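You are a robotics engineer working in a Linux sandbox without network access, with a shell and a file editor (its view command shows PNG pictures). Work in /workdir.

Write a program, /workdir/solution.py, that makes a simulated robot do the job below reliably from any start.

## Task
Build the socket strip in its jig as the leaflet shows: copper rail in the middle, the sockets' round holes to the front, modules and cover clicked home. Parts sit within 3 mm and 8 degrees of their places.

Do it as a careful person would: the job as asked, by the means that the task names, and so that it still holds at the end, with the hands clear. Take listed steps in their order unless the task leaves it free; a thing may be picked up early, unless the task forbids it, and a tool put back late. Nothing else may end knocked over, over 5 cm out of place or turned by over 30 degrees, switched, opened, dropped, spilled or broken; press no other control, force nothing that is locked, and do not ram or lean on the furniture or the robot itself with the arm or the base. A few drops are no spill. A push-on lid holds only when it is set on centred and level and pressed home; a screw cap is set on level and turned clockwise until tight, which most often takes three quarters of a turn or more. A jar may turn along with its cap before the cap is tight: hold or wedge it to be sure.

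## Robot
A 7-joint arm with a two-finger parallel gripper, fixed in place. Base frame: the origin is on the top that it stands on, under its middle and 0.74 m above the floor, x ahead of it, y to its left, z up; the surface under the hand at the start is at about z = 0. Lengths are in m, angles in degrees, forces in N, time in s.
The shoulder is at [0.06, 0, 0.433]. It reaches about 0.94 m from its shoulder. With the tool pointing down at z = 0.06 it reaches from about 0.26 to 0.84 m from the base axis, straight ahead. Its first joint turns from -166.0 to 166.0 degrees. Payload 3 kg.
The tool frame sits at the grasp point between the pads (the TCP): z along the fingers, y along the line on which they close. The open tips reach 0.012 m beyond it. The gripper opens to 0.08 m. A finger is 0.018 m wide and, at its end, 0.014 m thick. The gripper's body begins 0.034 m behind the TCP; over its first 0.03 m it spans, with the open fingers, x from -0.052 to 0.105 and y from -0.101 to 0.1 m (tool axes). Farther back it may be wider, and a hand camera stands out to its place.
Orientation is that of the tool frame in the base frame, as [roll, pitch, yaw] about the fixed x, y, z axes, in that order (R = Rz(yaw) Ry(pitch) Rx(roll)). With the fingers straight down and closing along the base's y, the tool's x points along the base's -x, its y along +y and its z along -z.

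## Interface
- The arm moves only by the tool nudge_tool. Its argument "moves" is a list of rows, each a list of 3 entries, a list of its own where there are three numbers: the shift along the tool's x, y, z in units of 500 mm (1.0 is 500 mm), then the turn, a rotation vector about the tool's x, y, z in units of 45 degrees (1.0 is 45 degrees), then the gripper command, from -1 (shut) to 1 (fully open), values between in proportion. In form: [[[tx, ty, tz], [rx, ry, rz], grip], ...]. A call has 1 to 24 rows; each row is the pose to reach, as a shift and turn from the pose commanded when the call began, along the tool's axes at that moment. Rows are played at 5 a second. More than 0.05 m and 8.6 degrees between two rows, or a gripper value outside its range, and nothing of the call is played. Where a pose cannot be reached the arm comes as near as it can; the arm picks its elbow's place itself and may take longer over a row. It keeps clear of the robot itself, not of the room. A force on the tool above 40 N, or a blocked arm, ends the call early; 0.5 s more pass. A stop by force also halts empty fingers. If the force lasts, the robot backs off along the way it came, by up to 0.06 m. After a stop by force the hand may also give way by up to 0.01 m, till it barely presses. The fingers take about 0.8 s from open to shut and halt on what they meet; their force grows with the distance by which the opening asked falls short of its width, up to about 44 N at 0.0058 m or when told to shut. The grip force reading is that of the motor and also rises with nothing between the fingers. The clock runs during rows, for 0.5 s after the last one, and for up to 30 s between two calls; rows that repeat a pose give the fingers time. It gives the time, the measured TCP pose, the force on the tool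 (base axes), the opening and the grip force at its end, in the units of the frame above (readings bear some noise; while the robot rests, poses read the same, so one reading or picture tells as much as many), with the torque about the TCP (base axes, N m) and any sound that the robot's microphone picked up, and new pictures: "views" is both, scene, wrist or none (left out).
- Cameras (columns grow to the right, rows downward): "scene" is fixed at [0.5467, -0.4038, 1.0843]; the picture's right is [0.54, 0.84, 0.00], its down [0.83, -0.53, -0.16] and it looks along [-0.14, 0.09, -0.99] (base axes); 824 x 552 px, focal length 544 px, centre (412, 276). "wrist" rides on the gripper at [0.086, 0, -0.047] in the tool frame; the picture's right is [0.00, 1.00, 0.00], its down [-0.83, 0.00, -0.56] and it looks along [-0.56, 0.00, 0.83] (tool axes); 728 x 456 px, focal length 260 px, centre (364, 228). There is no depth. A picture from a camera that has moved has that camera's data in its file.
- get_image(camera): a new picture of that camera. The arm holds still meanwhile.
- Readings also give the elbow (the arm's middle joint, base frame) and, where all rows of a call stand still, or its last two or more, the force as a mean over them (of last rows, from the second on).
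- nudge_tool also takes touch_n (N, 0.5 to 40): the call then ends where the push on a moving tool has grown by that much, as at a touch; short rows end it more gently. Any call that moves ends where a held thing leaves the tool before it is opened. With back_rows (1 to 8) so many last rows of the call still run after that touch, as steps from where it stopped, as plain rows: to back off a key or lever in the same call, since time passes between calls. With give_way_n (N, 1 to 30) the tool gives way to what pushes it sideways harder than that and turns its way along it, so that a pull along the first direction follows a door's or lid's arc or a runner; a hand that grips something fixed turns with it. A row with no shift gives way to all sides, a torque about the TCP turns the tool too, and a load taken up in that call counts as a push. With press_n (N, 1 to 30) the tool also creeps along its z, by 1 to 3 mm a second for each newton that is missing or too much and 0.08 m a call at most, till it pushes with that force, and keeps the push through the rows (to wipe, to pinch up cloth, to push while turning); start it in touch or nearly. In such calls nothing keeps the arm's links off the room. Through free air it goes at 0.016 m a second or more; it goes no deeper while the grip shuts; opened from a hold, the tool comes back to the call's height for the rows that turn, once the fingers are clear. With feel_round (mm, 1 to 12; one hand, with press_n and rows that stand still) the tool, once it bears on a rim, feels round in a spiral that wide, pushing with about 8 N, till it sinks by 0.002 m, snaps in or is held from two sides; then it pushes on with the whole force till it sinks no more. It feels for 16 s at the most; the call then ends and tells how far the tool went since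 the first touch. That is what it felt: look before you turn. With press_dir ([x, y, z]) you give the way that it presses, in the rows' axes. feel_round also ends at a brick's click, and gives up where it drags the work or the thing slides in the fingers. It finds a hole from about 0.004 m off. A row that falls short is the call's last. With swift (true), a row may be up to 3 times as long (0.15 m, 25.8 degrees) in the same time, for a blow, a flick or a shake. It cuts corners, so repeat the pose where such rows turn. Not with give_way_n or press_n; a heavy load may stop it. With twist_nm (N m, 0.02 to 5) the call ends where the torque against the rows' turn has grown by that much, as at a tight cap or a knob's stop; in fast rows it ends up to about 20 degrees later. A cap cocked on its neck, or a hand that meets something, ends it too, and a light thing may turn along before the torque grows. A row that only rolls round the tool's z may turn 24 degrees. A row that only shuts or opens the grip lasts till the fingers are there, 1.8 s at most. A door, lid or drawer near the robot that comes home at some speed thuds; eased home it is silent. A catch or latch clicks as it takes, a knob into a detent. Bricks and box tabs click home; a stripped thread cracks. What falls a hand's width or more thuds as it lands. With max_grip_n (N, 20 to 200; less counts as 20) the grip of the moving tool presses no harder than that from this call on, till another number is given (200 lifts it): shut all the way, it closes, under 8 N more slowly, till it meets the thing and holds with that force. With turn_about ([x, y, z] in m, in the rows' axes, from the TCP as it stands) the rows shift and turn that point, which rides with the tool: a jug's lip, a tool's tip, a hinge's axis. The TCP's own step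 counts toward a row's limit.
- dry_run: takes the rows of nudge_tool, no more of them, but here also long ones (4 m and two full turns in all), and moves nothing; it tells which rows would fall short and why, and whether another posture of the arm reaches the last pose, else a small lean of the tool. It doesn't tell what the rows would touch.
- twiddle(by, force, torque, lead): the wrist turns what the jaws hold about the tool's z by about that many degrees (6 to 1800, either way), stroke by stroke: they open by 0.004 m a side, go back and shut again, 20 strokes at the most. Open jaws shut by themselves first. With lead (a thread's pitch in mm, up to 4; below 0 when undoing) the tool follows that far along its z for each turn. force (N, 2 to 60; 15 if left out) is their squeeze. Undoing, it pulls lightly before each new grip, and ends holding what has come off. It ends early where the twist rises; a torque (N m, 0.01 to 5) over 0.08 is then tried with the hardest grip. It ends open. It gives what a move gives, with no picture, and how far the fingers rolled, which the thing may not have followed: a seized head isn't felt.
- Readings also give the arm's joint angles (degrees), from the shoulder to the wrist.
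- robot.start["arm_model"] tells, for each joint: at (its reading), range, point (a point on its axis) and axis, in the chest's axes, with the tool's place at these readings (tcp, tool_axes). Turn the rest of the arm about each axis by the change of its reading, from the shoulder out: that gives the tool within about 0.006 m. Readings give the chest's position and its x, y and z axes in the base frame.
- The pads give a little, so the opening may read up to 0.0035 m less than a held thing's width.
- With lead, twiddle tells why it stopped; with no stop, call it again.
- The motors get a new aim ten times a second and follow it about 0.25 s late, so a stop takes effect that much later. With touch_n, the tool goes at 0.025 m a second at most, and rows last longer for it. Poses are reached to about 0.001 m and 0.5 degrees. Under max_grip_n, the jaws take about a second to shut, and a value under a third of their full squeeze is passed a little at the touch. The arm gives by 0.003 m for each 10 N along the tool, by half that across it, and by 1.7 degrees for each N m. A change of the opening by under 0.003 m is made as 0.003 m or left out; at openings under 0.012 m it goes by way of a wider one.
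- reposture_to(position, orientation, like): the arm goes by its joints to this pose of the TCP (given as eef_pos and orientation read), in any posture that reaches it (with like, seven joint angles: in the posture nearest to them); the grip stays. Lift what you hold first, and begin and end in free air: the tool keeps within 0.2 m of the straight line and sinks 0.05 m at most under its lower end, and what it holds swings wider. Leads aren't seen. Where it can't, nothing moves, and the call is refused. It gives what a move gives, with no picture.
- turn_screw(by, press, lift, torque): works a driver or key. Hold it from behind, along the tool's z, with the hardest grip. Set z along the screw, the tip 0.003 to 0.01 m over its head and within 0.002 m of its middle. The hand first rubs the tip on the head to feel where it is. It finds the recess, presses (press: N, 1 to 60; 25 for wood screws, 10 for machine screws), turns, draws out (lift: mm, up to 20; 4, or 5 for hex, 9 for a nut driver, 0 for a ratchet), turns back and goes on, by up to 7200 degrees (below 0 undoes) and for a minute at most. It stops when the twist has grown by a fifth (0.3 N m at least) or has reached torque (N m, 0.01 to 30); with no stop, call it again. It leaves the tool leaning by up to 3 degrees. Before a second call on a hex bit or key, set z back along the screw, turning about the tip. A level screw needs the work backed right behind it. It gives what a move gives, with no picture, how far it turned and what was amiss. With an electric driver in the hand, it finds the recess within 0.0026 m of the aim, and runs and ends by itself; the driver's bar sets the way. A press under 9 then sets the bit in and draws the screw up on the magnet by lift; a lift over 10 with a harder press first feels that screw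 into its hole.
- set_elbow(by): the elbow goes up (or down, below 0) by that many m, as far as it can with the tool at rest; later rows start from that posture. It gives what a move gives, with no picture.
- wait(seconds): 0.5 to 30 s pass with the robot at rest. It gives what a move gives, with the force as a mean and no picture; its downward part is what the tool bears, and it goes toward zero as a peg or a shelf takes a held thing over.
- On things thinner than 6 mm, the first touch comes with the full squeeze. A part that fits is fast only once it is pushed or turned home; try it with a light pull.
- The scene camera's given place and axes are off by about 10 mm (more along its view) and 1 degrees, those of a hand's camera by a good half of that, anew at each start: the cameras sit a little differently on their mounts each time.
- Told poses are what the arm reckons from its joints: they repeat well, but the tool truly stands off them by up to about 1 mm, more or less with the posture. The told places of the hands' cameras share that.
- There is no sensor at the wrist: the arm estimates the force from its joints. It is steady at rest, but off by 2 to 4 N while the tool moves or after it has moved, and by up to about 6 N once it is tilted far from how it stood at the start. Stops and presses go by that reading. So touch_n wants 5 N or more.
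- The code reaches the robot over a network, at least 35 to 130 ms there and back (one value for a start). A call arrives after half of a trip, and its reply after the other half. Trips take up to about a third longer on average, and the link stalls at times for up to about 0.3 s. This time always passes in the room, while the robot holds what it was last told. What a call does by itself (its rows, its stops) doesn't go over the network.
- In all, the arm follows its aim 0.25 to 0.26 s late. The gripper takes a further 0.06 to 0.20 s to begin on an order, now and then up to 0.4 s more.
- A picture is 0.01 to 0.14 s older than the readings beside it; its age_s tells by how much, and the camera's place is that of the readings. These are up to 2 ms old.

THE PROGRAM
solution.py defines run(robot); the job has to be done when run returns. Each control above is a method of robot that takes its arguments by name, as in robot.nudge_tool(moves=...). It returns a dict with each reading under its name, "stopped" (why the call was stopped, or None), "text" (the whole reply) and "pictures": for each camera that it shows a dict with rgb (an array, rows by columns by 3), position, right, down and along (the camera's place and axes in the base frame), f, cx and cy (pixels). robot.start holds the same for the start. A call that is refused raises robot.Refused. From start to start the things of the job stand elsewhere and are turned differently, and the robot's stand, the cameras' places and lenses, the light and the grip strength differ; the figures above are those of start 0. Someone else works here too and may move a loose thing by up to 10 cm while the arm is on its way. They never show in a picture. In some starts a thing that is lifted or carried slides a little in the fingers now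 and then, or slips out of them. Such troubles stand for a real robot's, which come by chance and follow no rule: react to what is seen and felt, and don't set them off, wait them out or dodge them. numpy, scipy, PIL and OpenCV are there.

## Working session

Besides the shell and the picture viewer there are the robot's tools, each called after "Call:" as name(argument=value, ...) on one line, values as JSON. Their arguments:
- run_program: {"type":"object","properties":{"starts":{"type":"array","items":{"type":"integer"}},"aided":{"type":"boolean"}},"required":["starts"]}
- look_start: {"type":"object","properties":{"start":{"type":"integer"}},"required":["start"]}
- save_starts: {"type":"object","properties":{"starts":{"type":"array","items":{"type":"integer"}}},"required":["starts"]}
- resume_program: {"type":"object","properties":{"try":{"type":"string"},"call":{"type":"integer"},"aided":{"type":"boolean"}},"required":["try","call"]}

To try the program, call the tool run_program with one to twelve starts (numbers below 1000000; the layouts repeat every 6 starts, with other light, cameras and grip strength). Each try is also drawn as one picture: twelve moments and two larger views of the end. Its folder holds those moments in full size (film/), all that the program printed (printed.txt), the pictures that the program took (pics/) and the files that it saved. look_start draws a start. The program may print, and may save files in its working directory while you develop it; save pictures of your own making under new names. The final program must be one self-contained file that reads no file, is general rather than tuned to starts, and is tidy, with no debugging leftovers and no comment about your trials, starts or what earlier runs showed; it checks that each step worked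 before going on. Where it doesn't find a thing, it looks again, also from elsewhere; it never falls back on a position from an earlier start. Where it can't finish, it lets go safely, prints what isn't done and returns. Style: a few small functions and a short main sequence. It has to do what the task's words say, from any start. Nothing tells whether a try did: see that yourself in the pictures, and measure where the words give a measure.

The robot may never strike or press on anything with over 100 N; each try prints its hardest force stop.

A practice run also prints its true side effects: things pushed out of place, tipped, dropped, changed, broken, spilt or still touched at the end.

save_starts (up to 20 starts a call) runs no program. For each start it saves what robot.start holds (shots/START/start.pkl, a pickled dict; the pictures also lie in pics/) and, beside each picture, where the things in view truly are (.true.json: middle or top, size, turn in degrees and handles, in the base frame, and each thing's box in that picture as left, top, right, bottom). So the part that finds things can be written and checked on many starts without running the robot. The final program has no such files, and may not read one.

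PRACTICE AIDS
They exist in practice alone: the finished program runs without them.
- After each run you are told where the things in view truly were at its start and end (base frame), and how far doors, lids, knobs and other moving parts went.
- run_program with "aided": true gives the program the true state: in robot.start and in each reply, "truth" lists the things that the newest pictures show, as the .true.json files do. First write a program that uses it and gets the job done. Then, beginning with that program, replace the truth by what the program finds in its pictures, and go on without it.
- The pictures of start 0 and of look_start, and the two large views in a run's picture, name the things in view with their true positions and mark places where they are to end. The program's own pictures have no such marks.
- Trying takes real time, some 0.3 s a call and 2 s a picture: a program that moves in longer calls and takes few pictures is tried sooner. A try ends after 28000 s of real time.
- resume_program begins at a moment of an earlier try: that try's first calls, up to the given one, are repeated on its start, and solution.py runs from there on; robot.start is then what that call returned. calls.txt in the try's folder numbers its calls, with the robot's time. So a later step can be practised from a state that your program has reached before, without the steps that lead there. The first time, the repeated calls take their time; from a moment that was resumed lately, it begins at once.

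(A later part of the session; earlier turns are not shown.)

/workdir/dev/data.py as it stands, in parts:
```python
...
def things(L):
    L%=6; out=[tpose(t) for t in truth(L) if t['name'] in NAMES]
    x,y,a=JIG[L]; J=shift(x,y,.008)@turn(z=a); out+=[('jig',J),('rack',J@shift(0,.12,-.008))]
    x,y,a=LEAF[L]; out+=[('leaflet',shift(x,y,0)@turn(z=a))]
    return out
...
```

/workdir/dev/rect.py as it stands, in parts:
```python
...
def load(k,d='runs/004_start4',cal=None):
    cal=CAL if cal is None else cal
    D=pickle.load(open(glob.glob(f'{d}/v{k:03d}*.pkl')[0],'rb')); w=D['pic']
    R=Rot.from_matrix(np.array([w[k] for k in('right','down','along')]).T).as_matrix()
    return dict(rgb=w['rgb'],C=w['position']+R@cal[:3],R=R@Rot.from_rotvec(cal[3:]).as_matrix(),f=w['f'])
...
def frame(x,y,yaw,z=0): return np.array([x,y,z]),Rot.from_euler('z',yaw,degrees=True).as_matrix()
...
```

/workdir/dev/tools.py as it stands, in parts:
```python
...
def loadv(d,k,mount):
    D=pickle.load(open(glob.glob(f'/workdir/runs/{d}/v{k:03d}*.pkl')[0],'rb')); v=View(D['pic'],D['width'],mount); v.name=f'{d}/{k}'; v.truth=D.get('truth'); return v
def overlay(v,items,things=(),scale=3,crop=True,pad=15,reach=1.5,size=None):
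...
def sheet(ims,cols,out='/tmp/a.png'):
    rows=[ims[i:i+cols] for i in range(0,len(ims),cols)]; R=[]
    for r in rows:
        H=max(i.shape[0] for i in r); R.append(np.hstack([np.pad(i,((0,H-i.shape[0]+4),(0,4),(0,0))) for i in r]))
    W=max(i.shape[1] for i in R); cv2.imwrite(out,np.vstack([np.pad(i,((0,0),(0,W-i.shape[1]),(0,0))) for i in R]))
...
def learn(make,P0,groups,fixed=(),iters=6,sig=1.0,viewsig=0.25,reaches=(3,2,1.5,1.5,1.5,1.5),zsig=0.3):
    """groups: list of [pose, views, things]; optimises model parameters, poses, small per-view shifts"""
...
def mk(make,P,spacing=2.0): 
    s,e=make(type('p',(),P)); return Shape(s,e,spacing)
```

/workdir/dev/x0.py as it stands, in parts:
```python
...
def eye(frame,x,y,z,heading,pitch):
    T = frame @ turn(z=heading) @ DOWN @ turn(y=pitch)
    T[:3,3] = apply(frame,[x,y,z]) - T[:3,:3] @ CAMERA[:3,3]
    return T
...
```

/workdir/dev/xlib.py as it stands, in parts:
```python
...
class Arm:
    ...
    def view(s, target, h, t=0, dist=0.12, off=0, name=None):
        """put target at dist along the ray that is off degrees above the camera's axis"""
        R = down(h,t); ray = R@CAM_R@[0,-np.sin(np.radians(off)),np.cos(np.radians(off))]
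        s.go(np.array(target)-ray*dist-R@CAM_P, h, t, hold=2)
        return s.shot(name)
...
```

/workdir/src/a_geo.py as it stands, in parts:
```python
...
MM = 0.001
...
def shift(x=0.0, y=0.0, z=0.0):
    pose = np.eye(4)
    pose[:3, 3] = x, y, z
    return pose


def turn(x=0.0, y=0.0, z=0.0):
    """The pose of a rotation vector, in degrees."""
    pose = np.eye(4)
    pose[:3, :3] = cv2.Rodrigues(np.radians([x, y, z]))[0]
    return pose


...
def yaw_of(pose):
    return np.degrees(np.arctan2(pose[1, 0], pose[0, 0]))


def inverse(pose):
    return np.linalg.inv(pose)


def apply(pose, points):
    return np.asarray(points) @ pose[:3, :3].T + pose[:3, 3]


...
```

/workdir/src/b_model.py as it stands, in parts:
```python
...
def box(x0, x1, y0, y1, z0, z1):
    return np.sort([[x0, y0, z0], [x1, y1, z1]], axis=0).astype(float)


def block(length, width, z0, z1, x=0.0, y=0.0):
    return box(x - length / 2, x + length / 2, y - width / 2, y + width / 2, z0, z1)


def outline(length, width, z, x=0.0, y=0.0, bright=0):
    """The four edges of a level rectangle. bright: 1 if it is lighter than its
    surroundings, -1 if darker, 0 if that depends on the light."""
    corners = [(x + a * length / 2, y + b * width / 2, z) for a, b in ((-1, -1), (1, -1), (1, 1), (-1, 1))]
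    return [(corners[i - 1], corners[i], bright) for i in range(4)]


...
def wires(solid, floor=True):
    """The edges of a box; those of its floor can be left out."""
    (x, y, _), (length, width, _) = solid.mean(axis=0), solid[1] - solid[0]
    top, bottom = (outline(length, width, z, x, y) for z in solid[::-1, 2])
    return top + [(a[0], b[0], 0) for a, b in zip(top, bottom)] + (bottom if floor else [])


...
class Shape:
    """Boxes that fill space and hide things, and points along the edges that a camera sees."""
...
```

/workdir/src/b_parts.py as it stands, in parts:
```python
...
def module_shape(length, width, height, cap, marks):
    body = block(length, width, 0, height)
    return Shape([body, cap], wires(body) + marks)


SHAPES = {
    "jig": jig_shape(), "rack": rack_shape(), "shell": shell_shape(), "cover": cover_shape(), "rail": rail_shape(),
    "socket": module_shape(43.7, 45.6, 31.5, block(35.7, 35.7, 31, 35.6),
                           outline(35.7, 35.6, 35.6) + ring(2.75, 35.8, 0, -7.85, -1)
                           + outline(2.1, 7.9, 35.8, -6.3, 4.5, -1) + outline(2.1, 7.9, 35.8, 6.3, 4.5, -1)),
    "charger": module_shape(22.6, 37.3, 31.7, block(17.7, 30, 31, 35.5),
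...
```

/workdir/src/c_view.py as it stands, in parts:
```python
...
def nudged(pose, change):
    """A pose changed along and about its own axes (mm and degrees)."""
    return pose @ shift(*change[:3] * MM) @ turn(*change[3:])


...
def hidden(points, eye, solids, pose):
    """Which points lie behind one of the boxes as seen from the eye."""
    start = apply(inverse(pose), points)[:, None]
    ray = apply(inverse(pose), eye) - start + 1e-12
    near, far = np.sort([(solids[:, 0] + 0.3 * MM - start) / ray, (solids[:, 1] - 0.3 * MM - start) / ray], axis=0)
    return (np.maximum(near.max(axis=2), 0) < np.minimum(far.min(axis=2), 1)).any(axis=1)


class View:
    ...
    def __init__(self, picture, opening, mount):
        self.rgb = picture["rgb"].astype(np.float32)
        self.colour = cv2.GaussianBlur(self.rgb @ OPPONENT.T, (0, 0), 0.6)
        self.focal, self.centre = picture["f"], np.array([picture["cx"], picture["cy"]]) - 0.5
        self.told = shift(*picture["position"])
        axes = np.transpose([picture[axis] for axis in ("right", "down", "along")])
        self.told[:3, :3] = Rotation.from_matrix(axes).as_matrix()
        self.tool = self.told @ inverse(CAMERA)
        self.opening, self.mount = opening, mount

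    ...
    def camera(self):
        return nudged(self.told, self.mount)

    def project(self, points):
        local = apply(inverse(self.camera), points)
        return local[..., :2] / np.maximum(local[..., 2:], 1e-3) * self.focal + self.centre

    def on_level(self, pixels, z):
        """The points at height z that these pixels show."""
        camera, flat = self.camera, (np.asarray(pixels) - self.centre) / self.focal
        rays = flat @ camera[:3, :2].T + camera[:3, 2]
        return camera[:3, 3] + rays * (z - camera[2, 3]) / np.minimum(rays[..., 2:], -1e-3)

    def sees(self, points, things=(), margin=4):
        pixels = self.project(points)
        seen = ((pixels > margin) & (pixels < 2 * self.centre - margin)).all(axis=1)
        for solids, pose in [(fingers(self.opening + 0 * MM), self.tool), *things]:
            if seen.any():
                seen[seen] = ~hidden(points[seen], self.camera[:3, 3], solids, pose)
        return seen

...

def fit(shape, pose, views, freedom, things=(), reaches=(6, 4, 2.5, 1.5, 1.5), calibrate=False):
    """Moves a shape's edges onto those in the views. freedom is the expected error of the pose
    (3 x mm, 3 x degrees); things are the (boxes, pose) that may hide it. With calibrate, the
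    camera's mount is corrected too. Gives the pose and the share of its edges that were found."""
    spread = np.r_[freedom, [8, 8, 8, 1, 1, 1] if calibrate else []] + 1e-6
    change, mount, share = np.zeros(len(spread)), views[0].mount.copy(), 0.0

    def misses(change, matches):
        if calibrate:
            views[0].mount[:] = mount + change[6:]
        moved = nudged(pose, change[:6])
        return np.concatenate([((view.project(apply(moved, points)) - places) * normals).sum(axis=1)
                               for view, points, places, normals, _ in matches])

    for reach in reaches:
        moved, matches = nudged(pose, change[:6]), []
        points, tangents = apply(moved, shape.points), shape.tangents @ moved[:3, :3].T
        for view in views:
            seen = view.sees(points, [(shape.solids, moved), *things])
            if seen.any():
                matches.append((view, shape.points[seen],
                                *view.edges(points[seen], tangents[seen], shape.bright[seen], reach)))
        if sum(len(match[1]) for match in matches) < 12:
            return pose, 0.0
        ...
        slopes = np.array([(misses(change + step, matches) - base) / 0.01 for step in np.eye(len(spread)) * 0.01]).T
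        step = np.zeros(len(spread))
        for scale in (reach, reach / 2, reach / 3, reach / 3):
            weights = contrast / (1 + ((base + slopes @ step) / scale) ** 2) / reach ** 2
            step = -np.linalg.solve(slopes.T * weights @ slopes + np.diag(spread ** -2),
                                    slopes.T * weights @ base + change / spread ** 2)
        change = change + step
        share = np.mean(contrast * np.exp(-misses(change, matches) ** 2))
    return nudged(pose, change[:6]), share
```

View /tmp/a.png

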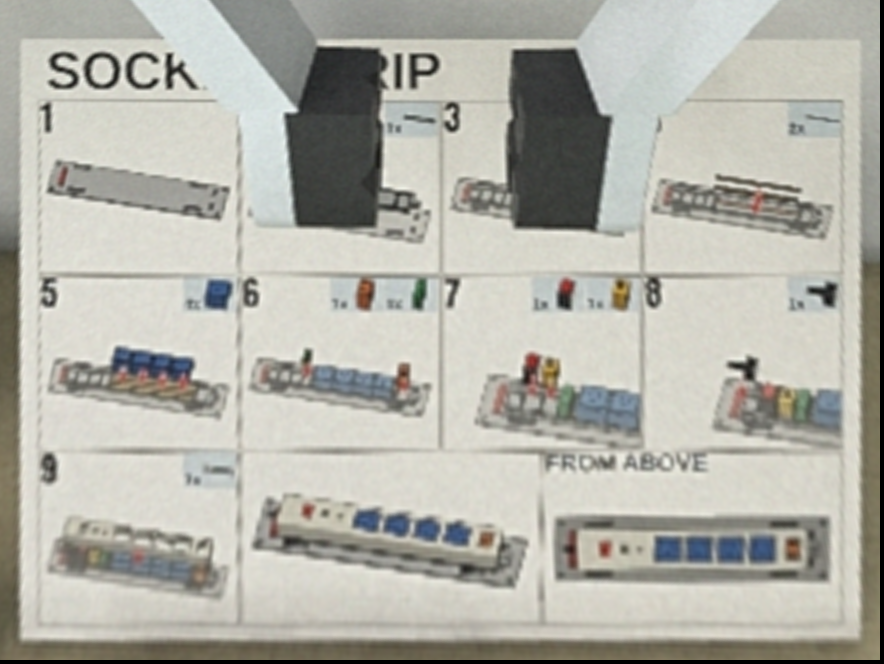

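```bash
cd /workdir; mkdir -p old; cp -r src old/src1; python - <<'E'
import re
p='/workdir/src/b_parts.py'; s=open(p).read()
s=s.replace('''    "socket": module_shape(''','''    "leaflet": Shape([box(-210, 210, 0, 100, -6, 0), box(-210, 210, 100, 300, -6, 0)], outline(420, 300, 0, 0, 150, 1)),
    "socket": module_shape(''')
s+='''RESTS = {"jig": shift(z=8 * MM), "leaflet": shift(z=5.3 * MM) @ turn(x=60)}
GREY = (0, 180, 0, 0.2, 0.6, 9)
PAINTS = {  # hue and its tolerance, least and most saturation, least and most brightness against the picture's median
    "jig": GREY, "rack": GREY, "shell": GREY, "cover": GREY, "leaflet": GREY, "boot": (0, 180, 0, 1, 0, 0.5),
    "socket": (216, 22, 0.35, 1, 0.2, 9), "charger": (23, 10, 0.55, 1, 0.3, 9), "breaker": (46, 12, 0.58, 1, 0.3, 9),
    "surge": (125, 22, 0.38, 1, 0.2, 9), "switch": (0, 13, 0.5, 1, 0.3, 9),
    "copper": (15, 15, 0.45, 1, 0.3, 9), "brass": (46, 12, 0.5, 1, 0.3, 9),
}
'''
open(p,'w').write(s)
E
cat > src/d_search.py <<'E'


def blurred(image, sigma):
    return cv2.GaussianBlur(np.float32(image), (0, 0), sigma)


def painted(view, kind):
    """Which pixels have the colour of a kind of thing."""
    hue, tolerance, palest, richest, darkest, lightest = PAINTS[kind]
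    hues, saturations, values = cv2.split(cv2.cvtColor(blurred(view.rgb, 0.7), cv2.COLOR_RGB2HSV))
    values /= np.median(values)
    return ((np.abs((hues - hue + 180) % 360 - 180) <= tolerance) & (saturations >= palest) & (saturations <= richest)
            & (values >= darkest) & (values <= lightest))


def grain(view, sigma):
    """Strength and direction of the edges round each pixel, as the square of a complex number."""
    across, down = (cv2.Sobel(view.colour, cv2.CV_32F, *axis, scale=1 / 8) for axis in ((1, 0), (0, 1)))
    field = ((down - 1j * across) ** 2).sum(axis=2) / ((across ** 2 + down ** 2).sum(axis=2) + 4 ** 2)
    return np.pad(blurred(field.real, sigma) + 1j * blurred(field.imag, sigma), 1)


def guesses(view, kind, rest, things, near, radius, count):
    """The poses on the table, within a radius of a point, that agree best with a picture."""
    shape, body = SHAPES[kind], SHAPES[kind].solids[0]
    anchor = apply(rest, np.r_[body.mean(axis=0)[:2], body[1, 2]])
    size = np.ptp(body, axis=0)[:2] * view.focal / (view.camera[2, 3] - anchor[2])
    pitch = int(max(2, np.linalg.norm(size) / 45))
    paint = blurred(painted(view, kind), 0.3 * size.min())[::pitch, ::pitch]
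    spots = view.on_level(np.argwhere(paint > 0.15)[:, ::-1] * pitch, anchor[2])
    spots = spots[np.linalg.norm((spots - near)[:, :2], axis=1) < radius]
    spots = spots[view.sees(spots, things)]
    shown = ~hidden(shape.points, apply(inverse(rest), [0, 0, 1]), shape.solids, np.eye(4))
    points, tangents = apply(rest, shape.points[shown]) - anchor, shape.tangents[shown] @ rest[:3, :3].T
    field, yaws = grain(view, 0.7 * pitch), np.arange(0, 360, 5)
    turns = np.float32([turn(z=yaw)[:3, :3].T for yaw in yaws])
    spot, yaw = np.indices((len(spots), len(yaws))).reshape(2, -1)
    for samples, kept in ((14, 8000), (160, 2000)):
        some = np.linspace(0, len(points) - 1, samples).astype(int)
        scores = np.zeros(len(spot))
        for part in np.array_split(np.arange(len(spot)), len(spot) * samples // 100000 + 1):
            places = spots[spot[part], None] + (points[some] @ turns)[yaw[part]]
            pixels = view.project(places)
            along = (view.project(places + (tangents[some] @ turns)[yaw[part]] * MM) - pixels) @ [1, -1j]
            columns, rows = np.clip(pixels + 1.5, 0, np.array(field.shape[::-1]) - 1).astype(int).transpose(2, 0, 1)
            scores[part] = (field[rows, columns] * (along / np.abs(along)) ** 2).real.mean(axis=1)
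        best = np.argsort(-scores)[:kept]
        spot, yaw = spot[best], yaw[best]
    poses = []
    while len(spot) and len(poses) < count:
        poses.append(shift(*spots[spot[0]]) @ turn(z=yaws[yaw[0]]) @ shift(*-anchor) @ rest)
        other = ((np.linalg.norm(spots[spot] - spots[spot[0]], axis=1) > np.ptp(body, axis=0)[:2].min() / 3)
                 | (np.cos(np.radians(yaws[yaw] - yaws[yaw[0]])) < 0.96))
        spot, yaw = spot[other], yaw[other]
    return poses
E
python - <<'E'
p='/workdir/src/c_view.py'; s=open(p).read()
s=s.replace('def fit(shape, pose, views, freedom, things=(), reaches=(6, 4, 2.5, 1.5, 1.5), calibrate=False):','def fit(shape, pose, views, freedom, things=(), reaches=(6, 4, 2.5, 1.5, 1.5), axes=None, calibrate=False):')
s=s.replace('''    def misses(change, matches):
        if calibrate:
            views[0].mount[:] = mount + change[6:]
        moved = nudged(pose, change[:6])
''','''    frame = shift(*pose[:3, 3])
    frame[:3, :3] = np.eye(3) if axes is None else axes[:3, :3]
    local = inverse(frame) @ pose

    def misses(change, matches):
        if calibrate:
            views[0].mount[:] = mount + change[6:]
        moved = nudged(frame, change[:6]) @ local
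''')
s=s.replace("moved, matches = nudged(pose, change[:6]), []","moved, matches = nudged(frame, change[:6]) @ local, []")
s=s.replace("    return nudged(pose, change[:6]), share","    return nudged(frame, change[:6]) @ local, share")
s=s.replace("self.opening + 0 * MM","self.opening")
open(p,'w').write(s)
E
sed -i 's/\[abc\]_/[a-d]_/' dev/tools.py
cat > dev/t_search.py <<'E'
exec(open('/workdir/dev/data.py').read())
import time
def err(A,B): return np.linalg.norm((A-B)[:2,3])*1000, (yaw_of(A)-yaw_of(B)+180)%360-180
for s in map(int,sys.argv[1:]):
    v=loadv(f'006_start{s}',0,np.zeros(6)); T=things(s); J=dict(T)['jig']
    for kind in ('jig','leaflet','rack','shell','cover','socket','charger','surge','switch','breaker','boot'):
        t=time.time(); G=guesses(v,kind,RESTS.get(kind,np.eye(4)),[],J[:3,3],0.7,6); t1=time.time()-t
        out=[]
        for g in G:
            P,sh=fit(SHAPES[kind],g,[v],(8,8,.3,.05,.05,4)); ref=[p for k,p in T if k==kind]
            if kind=='leaflet': ref=[p@shift(0,-.0965) for p in ref]
            e=min((err(P,p) for p in ref),key=lambda e:e[0]); out.append(f'{sh:.2f}({e[0]:.0f},{e[1]:.0f})')
        print(s,kind,f'{t1:.1f}s {time.time()-t-t1:.1f}s',*out)
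E
python dev/t_search.py 0 1 2
```

```text
0 jig 0.9s 0.2s 0.61(9,-0) 0.31(275,6) 0.32(275,-174) 0.25(207,-5) 0.27(25,-11) 0.25(143,-176)
0 leaflet 1.1s 0.0s 0.17(745,86) 0.15(783,89) 0.19(826,89) 0.28(896,89) 0.26(865,88) 0.34(643,-93)
0 rack 3.0s 0.2s 0.24(410,-170) 0.24(287,-171) 0.25(362,-166) 0.23(409,4) 0.22(284,8) 0.26(364,5)
0 shell 1.2s 0.4s 0.17(439,-173) 0.20(302,-173) 0.17(351,-171) 0.14(400,-172) 0.11(535,9) 0.10(581,7)
0 cover 1.3s 0.1s 0.75(8,0) 0.48(50,0) 0.48(43,0) 0.54(71,-180) 0.51(26,-180) 0.46(117,-180)
0 socket 0.3s 0.1s 0.66(9,2) 0.57(8,-1) 0.59(9,-178) 0.50(8,180) 0.54(9,-89) 0.54(9,91)
0 charger 0.1s 0.1s 0.34(153,-101) 0.34(153,79) 0.26(191,-121) 0.30(190,79) 0.28(147,153) 0.28(191,54)
0 surge 1.1s 0.1s 0.20(812,-79) 0.21(806,-79) 0.22(800,-79) 0.19(818,-79) 0.20(795,-79) 0.21(822,-79)
0 switch 0.2s 0.1s 0.61(9,5) 0.61(9,-175) 0.47(12,-14) 0.47(12,166) 0.34(14,-4) 0.34(14,176)
0 breaker 0.1s 0.1s 0.49(441,-66) 0.48(441,116) 0.35(441,-46) 0.35(441,138) 0.28(445,40) 0.28(446,-136)
0 boot 1.5s 0.0s 0.58(302,61) 0.58(302,-119) 0.58(310,60) 0.58(296,61) 0.58(308,-120) 0.45(332,63)
1 jig 0.9s 0.2s 0.58(2,-0) 0.31(241,180) 0.58(4,180) 0.29(237,-0) 0.32(275,-179) 0.31(261,0)
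1 leaflet 1.1s 0.0s 0.41(227,-177) 0.91(30,179) 0.43(91,180) 0.46(142,179) 0.45(176,178) 0.26(239,-178)
1 rack 3.1s 0.2s 0.47(384,-100) 0.47(384,80) 0.33(390,-173) 0.31(401,-5) 0.33(369,156) 0.34(330,7)
1 shell 1.4s 0.4s 0.54(4,-1) 0.20(449,-180) 0.17(360,180) 0.17(408,179) 0.20(498,179) 0.15(542,-3)
1 cover 1.5s 0.1s 0.68(7,-0) 0.50(43,-0) 0.52(71,180) 0.45(117,180) 0.53(24,180) 0.49(50,-0)
1 socket 0.3s 0.1s 0.81(8,-0) 0.69(8,0) 0.74(8,180) 0.61(8,-180) 0.64(8,-90) 0.70(5,-1)
1 charger 0.2s 0.1s 0.74(3,180) 0.74(3,-0) 0.74(3,-0) 0.73(3,179) 0.43(7,176) 0.36(14,-10)
1 surge 1.3s 0.0s 0.00(507,20) 0.00(500,20) 0.00(484,25) 0.00(513,20) 0.00(491,25) 0.00(507,-160)
1 switch 0.2s 0.1s 0.77(7,178) 0.77(7,-2) 0.62(8,168) 0.62(8,-12) 0.45(7,-164) 0.45(7,16)
1 breaker 0.2s 0.1s 0.75(6,4) 0.75(6,-176) 0.45(25,39) 0.35(29,-74) 0.44(25,-133) 0.32(30,112)
1 boot 1.2s 0.0s 0.74(417,68) 0.81(6,6) 0.75(417,-112) 0.68(424,67) 0.71(427,-113) 0.79(6,-174)
2 jig 0.9s 0.2s 0.74(9,0) 0.69(9,-180) 0.30(245,-0) 0.28(242,6) 0.31(246,180) 0.28(246,-175)
2 leaflet 1.1s 0.0s 0.37(737,87) 0.25(783,89) 0.26(824,90) 0.29(231,180) 0.37(215,164) 0.26(880,89)
2 rack 3.2s 0.2s 0.28(159,-1) 0.35(311,-96) 0.31(388,-173) 0.30(344,-169) 0.26(395,-5) 0.35(538,-88)
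2 shell 1.3s 0.4s 0.43(14,2) 0.23(474,178) 0.18(385,179) 0.25(336,179) 0.16(613,-3) 0.19(434,178)
2 cover 1.4s 0.1s 0.78(13,-0) 0.53(58,-0) 0.53(34,-0) 0.60(79,180) 0.55(33,180) 0.51(125,180)
2 socket 0.3s 0.1s 0.75(8,0) 0.68(8,-180) 0.65(7,-90) 0.64(7,90) 0.69(8,-0) 0.76(7,0)
2 charger 0.2s 0.1s 0.71(12,-0) 0.71(12,180) 0.41(9,174) 0.71(12,-0) 0.42(9,-2) 0.71(12,180)
2 surge 0.3s 0.0s 0.23(776,-80) 0.22(766,-77) 0.23(776,100) 0.13(765,-80) 0.22(766,103) 0.20(750,103)
2 switch 0.1s 0.1s 0.28(457,-18) 0.28(457,162) 0.30(450,126) 0.30(450,-54) 0.25(451,-28) 0.25(451,152)
2 breaker 0.2s 0.1s 0.51(19,-109) 0.51(19,71) 0.49(21,-112) 0.49(21,68) 0.74(15,-3) 0.74(15,177)
2 boot 1.7s 0.0s 0.64(191,-83) 0.63(191,100) 0.59(727,-86) 0.64(732,97) 0.76(511,96) 0.68(734,-83)
```

```bash
cd /workdir; cat > /tmp/s.py <<'E'
exec(open('/workdir/dev/data.py').read())
def chroma(rgb): 
    l=np.log(rgb+5); return l-l.mean(axis=-1,keepdims=True)
ims=[]
for s in (0,1,2,3,5,10):
    v=loadv(f'006_start{s}',0,np.zeros(6)); J=dict(things(s))['jig']
    P=apply(J,Shape([block(1,1,0,1)],outline(440,130,-8)).points); P=P[v.sees(P)]; px=v.project(P).astype(int)
    c=np.median(chroma(v.rgb[px[:,1],px[:,0]]),0); print(c)
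    for k in (0,3):
        w=loadv(f'006_start{s}',k,np.zeros(6)); d=np.linalg.norm(chroma(blurred(w.rgb,1.5))-c,axis=2)
        im=w.rgb[...,::-1].copy(); im[d<0.09]*=[0.5,1,1.6]; im[d<0.06]*=[1,0.4,1]; ims.append(cv2.resize(np.clip(im,0,255).astype(np.uint8),None,fx=.5,fy=.5))
M=np.array([1.879,2.061,1.423,-0.418,-0.672,0.004])
for f in sorted(glob.glob('runs/012_start3/v*boot*')):
    D=pickle.load(open(f,'rb')); ims.append(np.ascontiguousarray(D['pic']['rgb'][120:348,182:546,::-1])); print(f)
sheet(ims,4)
E
python /tmp/s.py
```

```text
[ 0.13048458  0.05183554 -0.18256521]
[ 0.11070681  0.05270863 -0.16431713]Traceback (most recent call last):
  File "/tmp/s.py", line 10, in <module>
    w=loadv(f'006_start{s}',k,np.zeros(6)); d=np.linalg.norm(chroma(blurred(w.rgb,1.5))-c,axis=2)
  File "<string>", line 5, in loadv
IndexError: list index out of range
```

View /tmp/a.png

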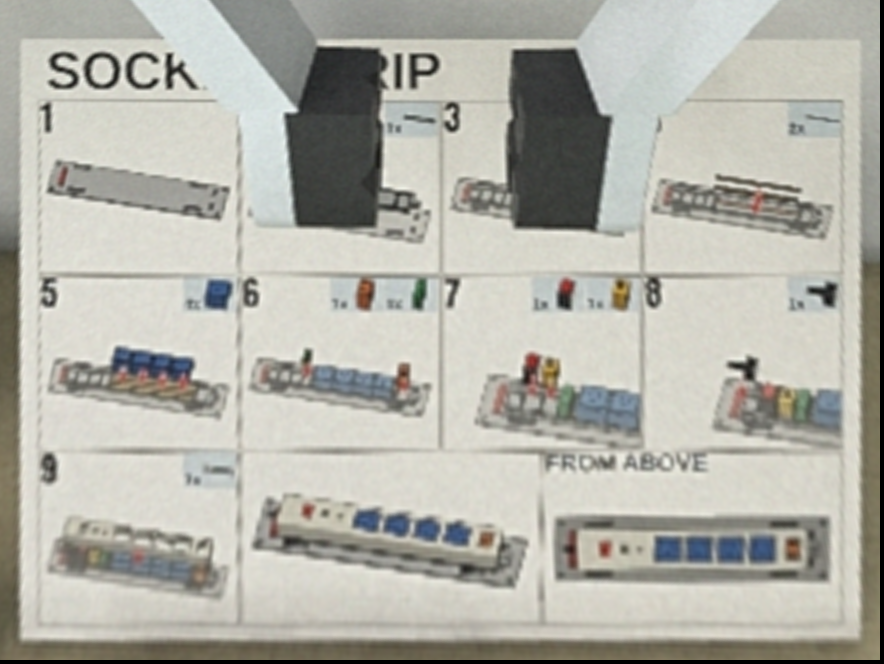

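```bash
cd /workdir; ls runs/006_start*/v0*.pkl | tr '\n' ' ' | sed 's/runs.006_//g'; sed -i 's/for k in (0,3):/for k in (0,7):/' /tmp/s.py; python /tmp/s.py
```

```text
start0/v000_high.pkl start0/v002_s.pkl start0/v003_s.pkl start0/v004_s.pkl start0/v005_s.pkl start0/v006_s.pkl start0/v007_s.pkl start0/v020_scene.pkl start1/v000_high.pkl start1/v001_s.pkl start1/v002_s.pkl start1/v004_s.pkl start1/v005_s.pkl start1/v006_s.pkl start1/v007_s.pkl start1/v020_scene.pkl start10/v000_high.pkl start10/v002_s.pkl start10/v003_s.pkl start10/v004_s.pkl start10/v005_s.pkl start10/v006_s.pkl start10/v007_s.pkl start10/v020_scene.pkl start2/v000_high.pkl start2/v002_s.pkl start2/v003_s.pkl start2/v004_s.pkl start2/v005_s.pkl start2/v006_s.pkl start2/v007_s.pkl start2/v020_scene.pkl start3/v000_high.pkl start3/v002_s.pkl start3/v003_s.pkl start3/v004_s.pkl start3/v005_s.pkl start3/v006_s.pkl start3/v007_s.pkl start3/v020_scene.pkl start5/v000_high.pkl start5/v002_s.pkl start5/v003_s.pkl start5/v004_s.pkl start5/v005_s.pkl start5/v006_s.pkl start5/v007_s.pkl start5/v020_scene.pkl [ 0.13048458  0.05183554 -0.18256521]
[ 0.11070681  0.05270863 -0.16431713]
[ 0.18869972  0.04731584 -0.23389626]
[ 0.11208057  0.05254745 -0.16584253]
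[ 0.10644007  0.0446887  -0.15214396]
[ 0.09512734  0.06488609 -0.15969229]
runs/012_start3/v014_boot_pre.pkl
runs/012_start3/v015_boot_held.pkl
runs/012_start3/v016_boot_over.pkl
```

View /tmp/a.png

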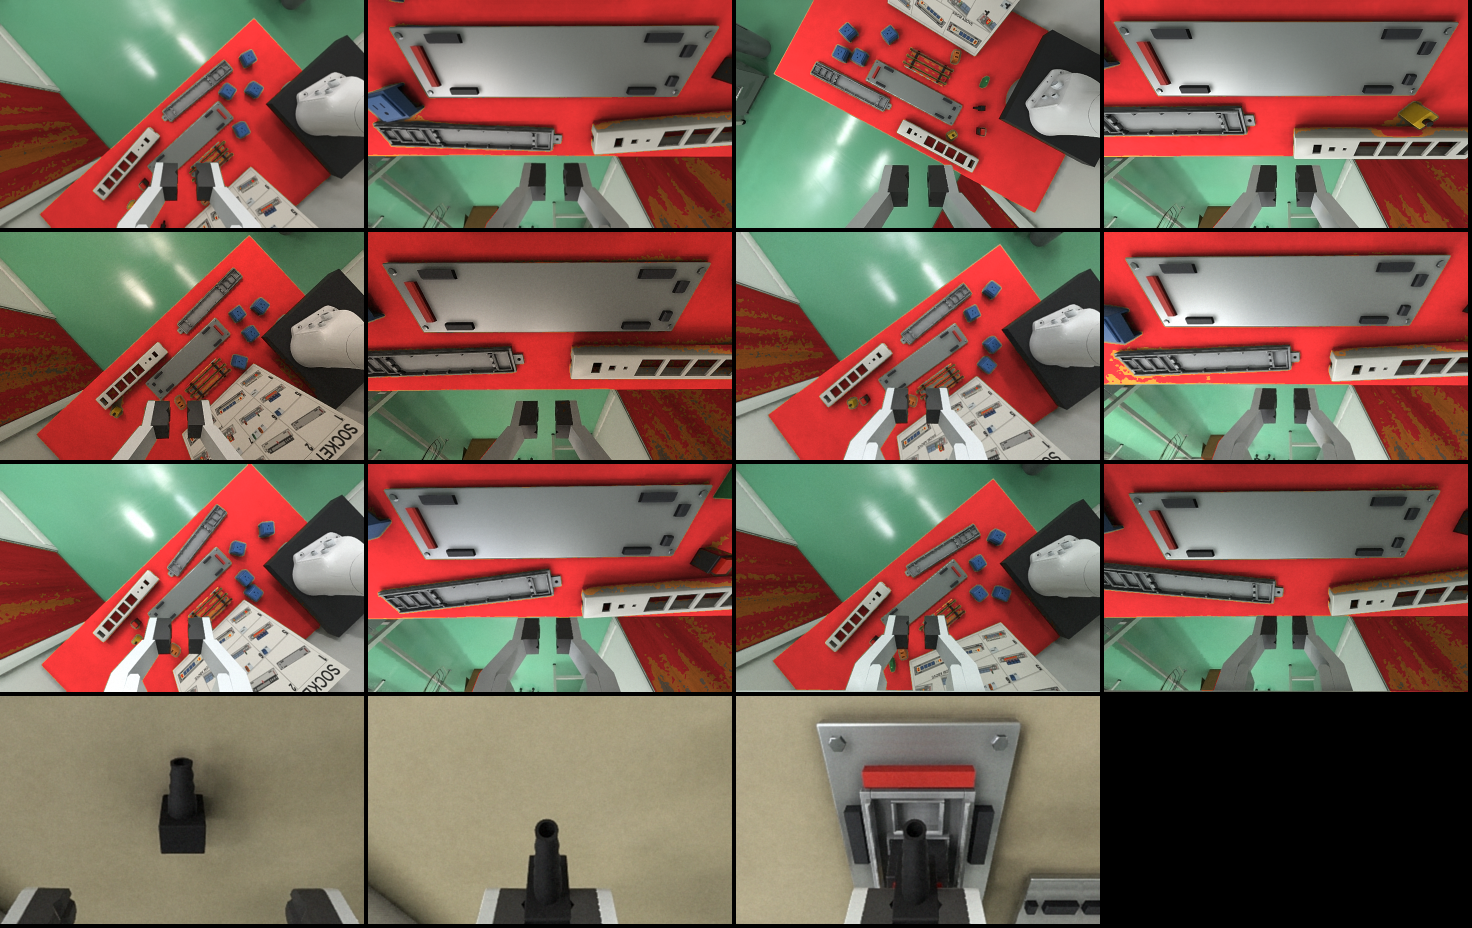

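```bash
cd /workdir; cat > /tmp/s.py <<'E'
exec(open('/workdir/dev/data.py').read())
M=np.array([1.879,2.061,1.423,-0.418,-0.672,0.004])
V=[loadv('009_start3',k,M) for k in (2,3,4)]+[loadv('012_start3',14,M)]
def make(p):
    body=block(p.l,p.w,0,p.h); a=np.linspace(0,2*np.pi,9); c=np.c_[np.full(9,p.x),p.r1*np.cos(a),p.z+p.r1*np.sin(a)]
    return [body],wires(body)+[((-9,s*p.r0,p.z),(p.x,s*p.r1,p.z),0) for s in (-1,1)]+[(u,v,0) for u,v in zip(c,c[1:])]
T=shift(.76534,-.11184,0)@turn(z=-19.7); G=[[T,V,[]]]
for z in (15,17,19):
    P=learn(make,dict(l=17.5,w=21.4,h=27.4,x=-35,r0=6,r1=4.5,z=z),G,sig=2,reaches=(4,3,2,1.5,1.5,1.5))
S=mk(make,P)
sheet([overlay(v,[(S,G[0][0])],size=(300,300)) for v in V],4)
E
python /tmp/s.py
```

```text
l=17.55(0.31) w=21.29(0.27) h=27.58(0.51) x=-34.89(0.50) r0=7.34(0.36) r1=4.65(0.30) z=15.79(0.78)
  pose [ 765.09 -111.59    0.11] [ 0. -0.] yaw -19.47
  share 0.704 view offsets [0.01 0.05 0.01]
l=17.56(0.31) w=21.27(0.27) h=27.65(0.51) x=-35.01(0.49) r0=7.33(0.36) r1=4.62(0.30) z=16.31(0.79)
  pose [ 765.06 -111.6     0.08] [ 0. -0.] yaw -19.35
  share 0.701 view offsets [0.01 0.04 0.01]
l=17.55(0.31) w=21.26(0.27) h=27.73(0.52) x=-35.13(0.51) r0=7.30(0.36) r1=4.59(0.31) z=16.78(0.80)
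  pose [ 765.03 -111.61    0.05] [ 0. -0.] yaw -19.25
  share 0.697 view offsets [0.01 0.02 0.01]
```

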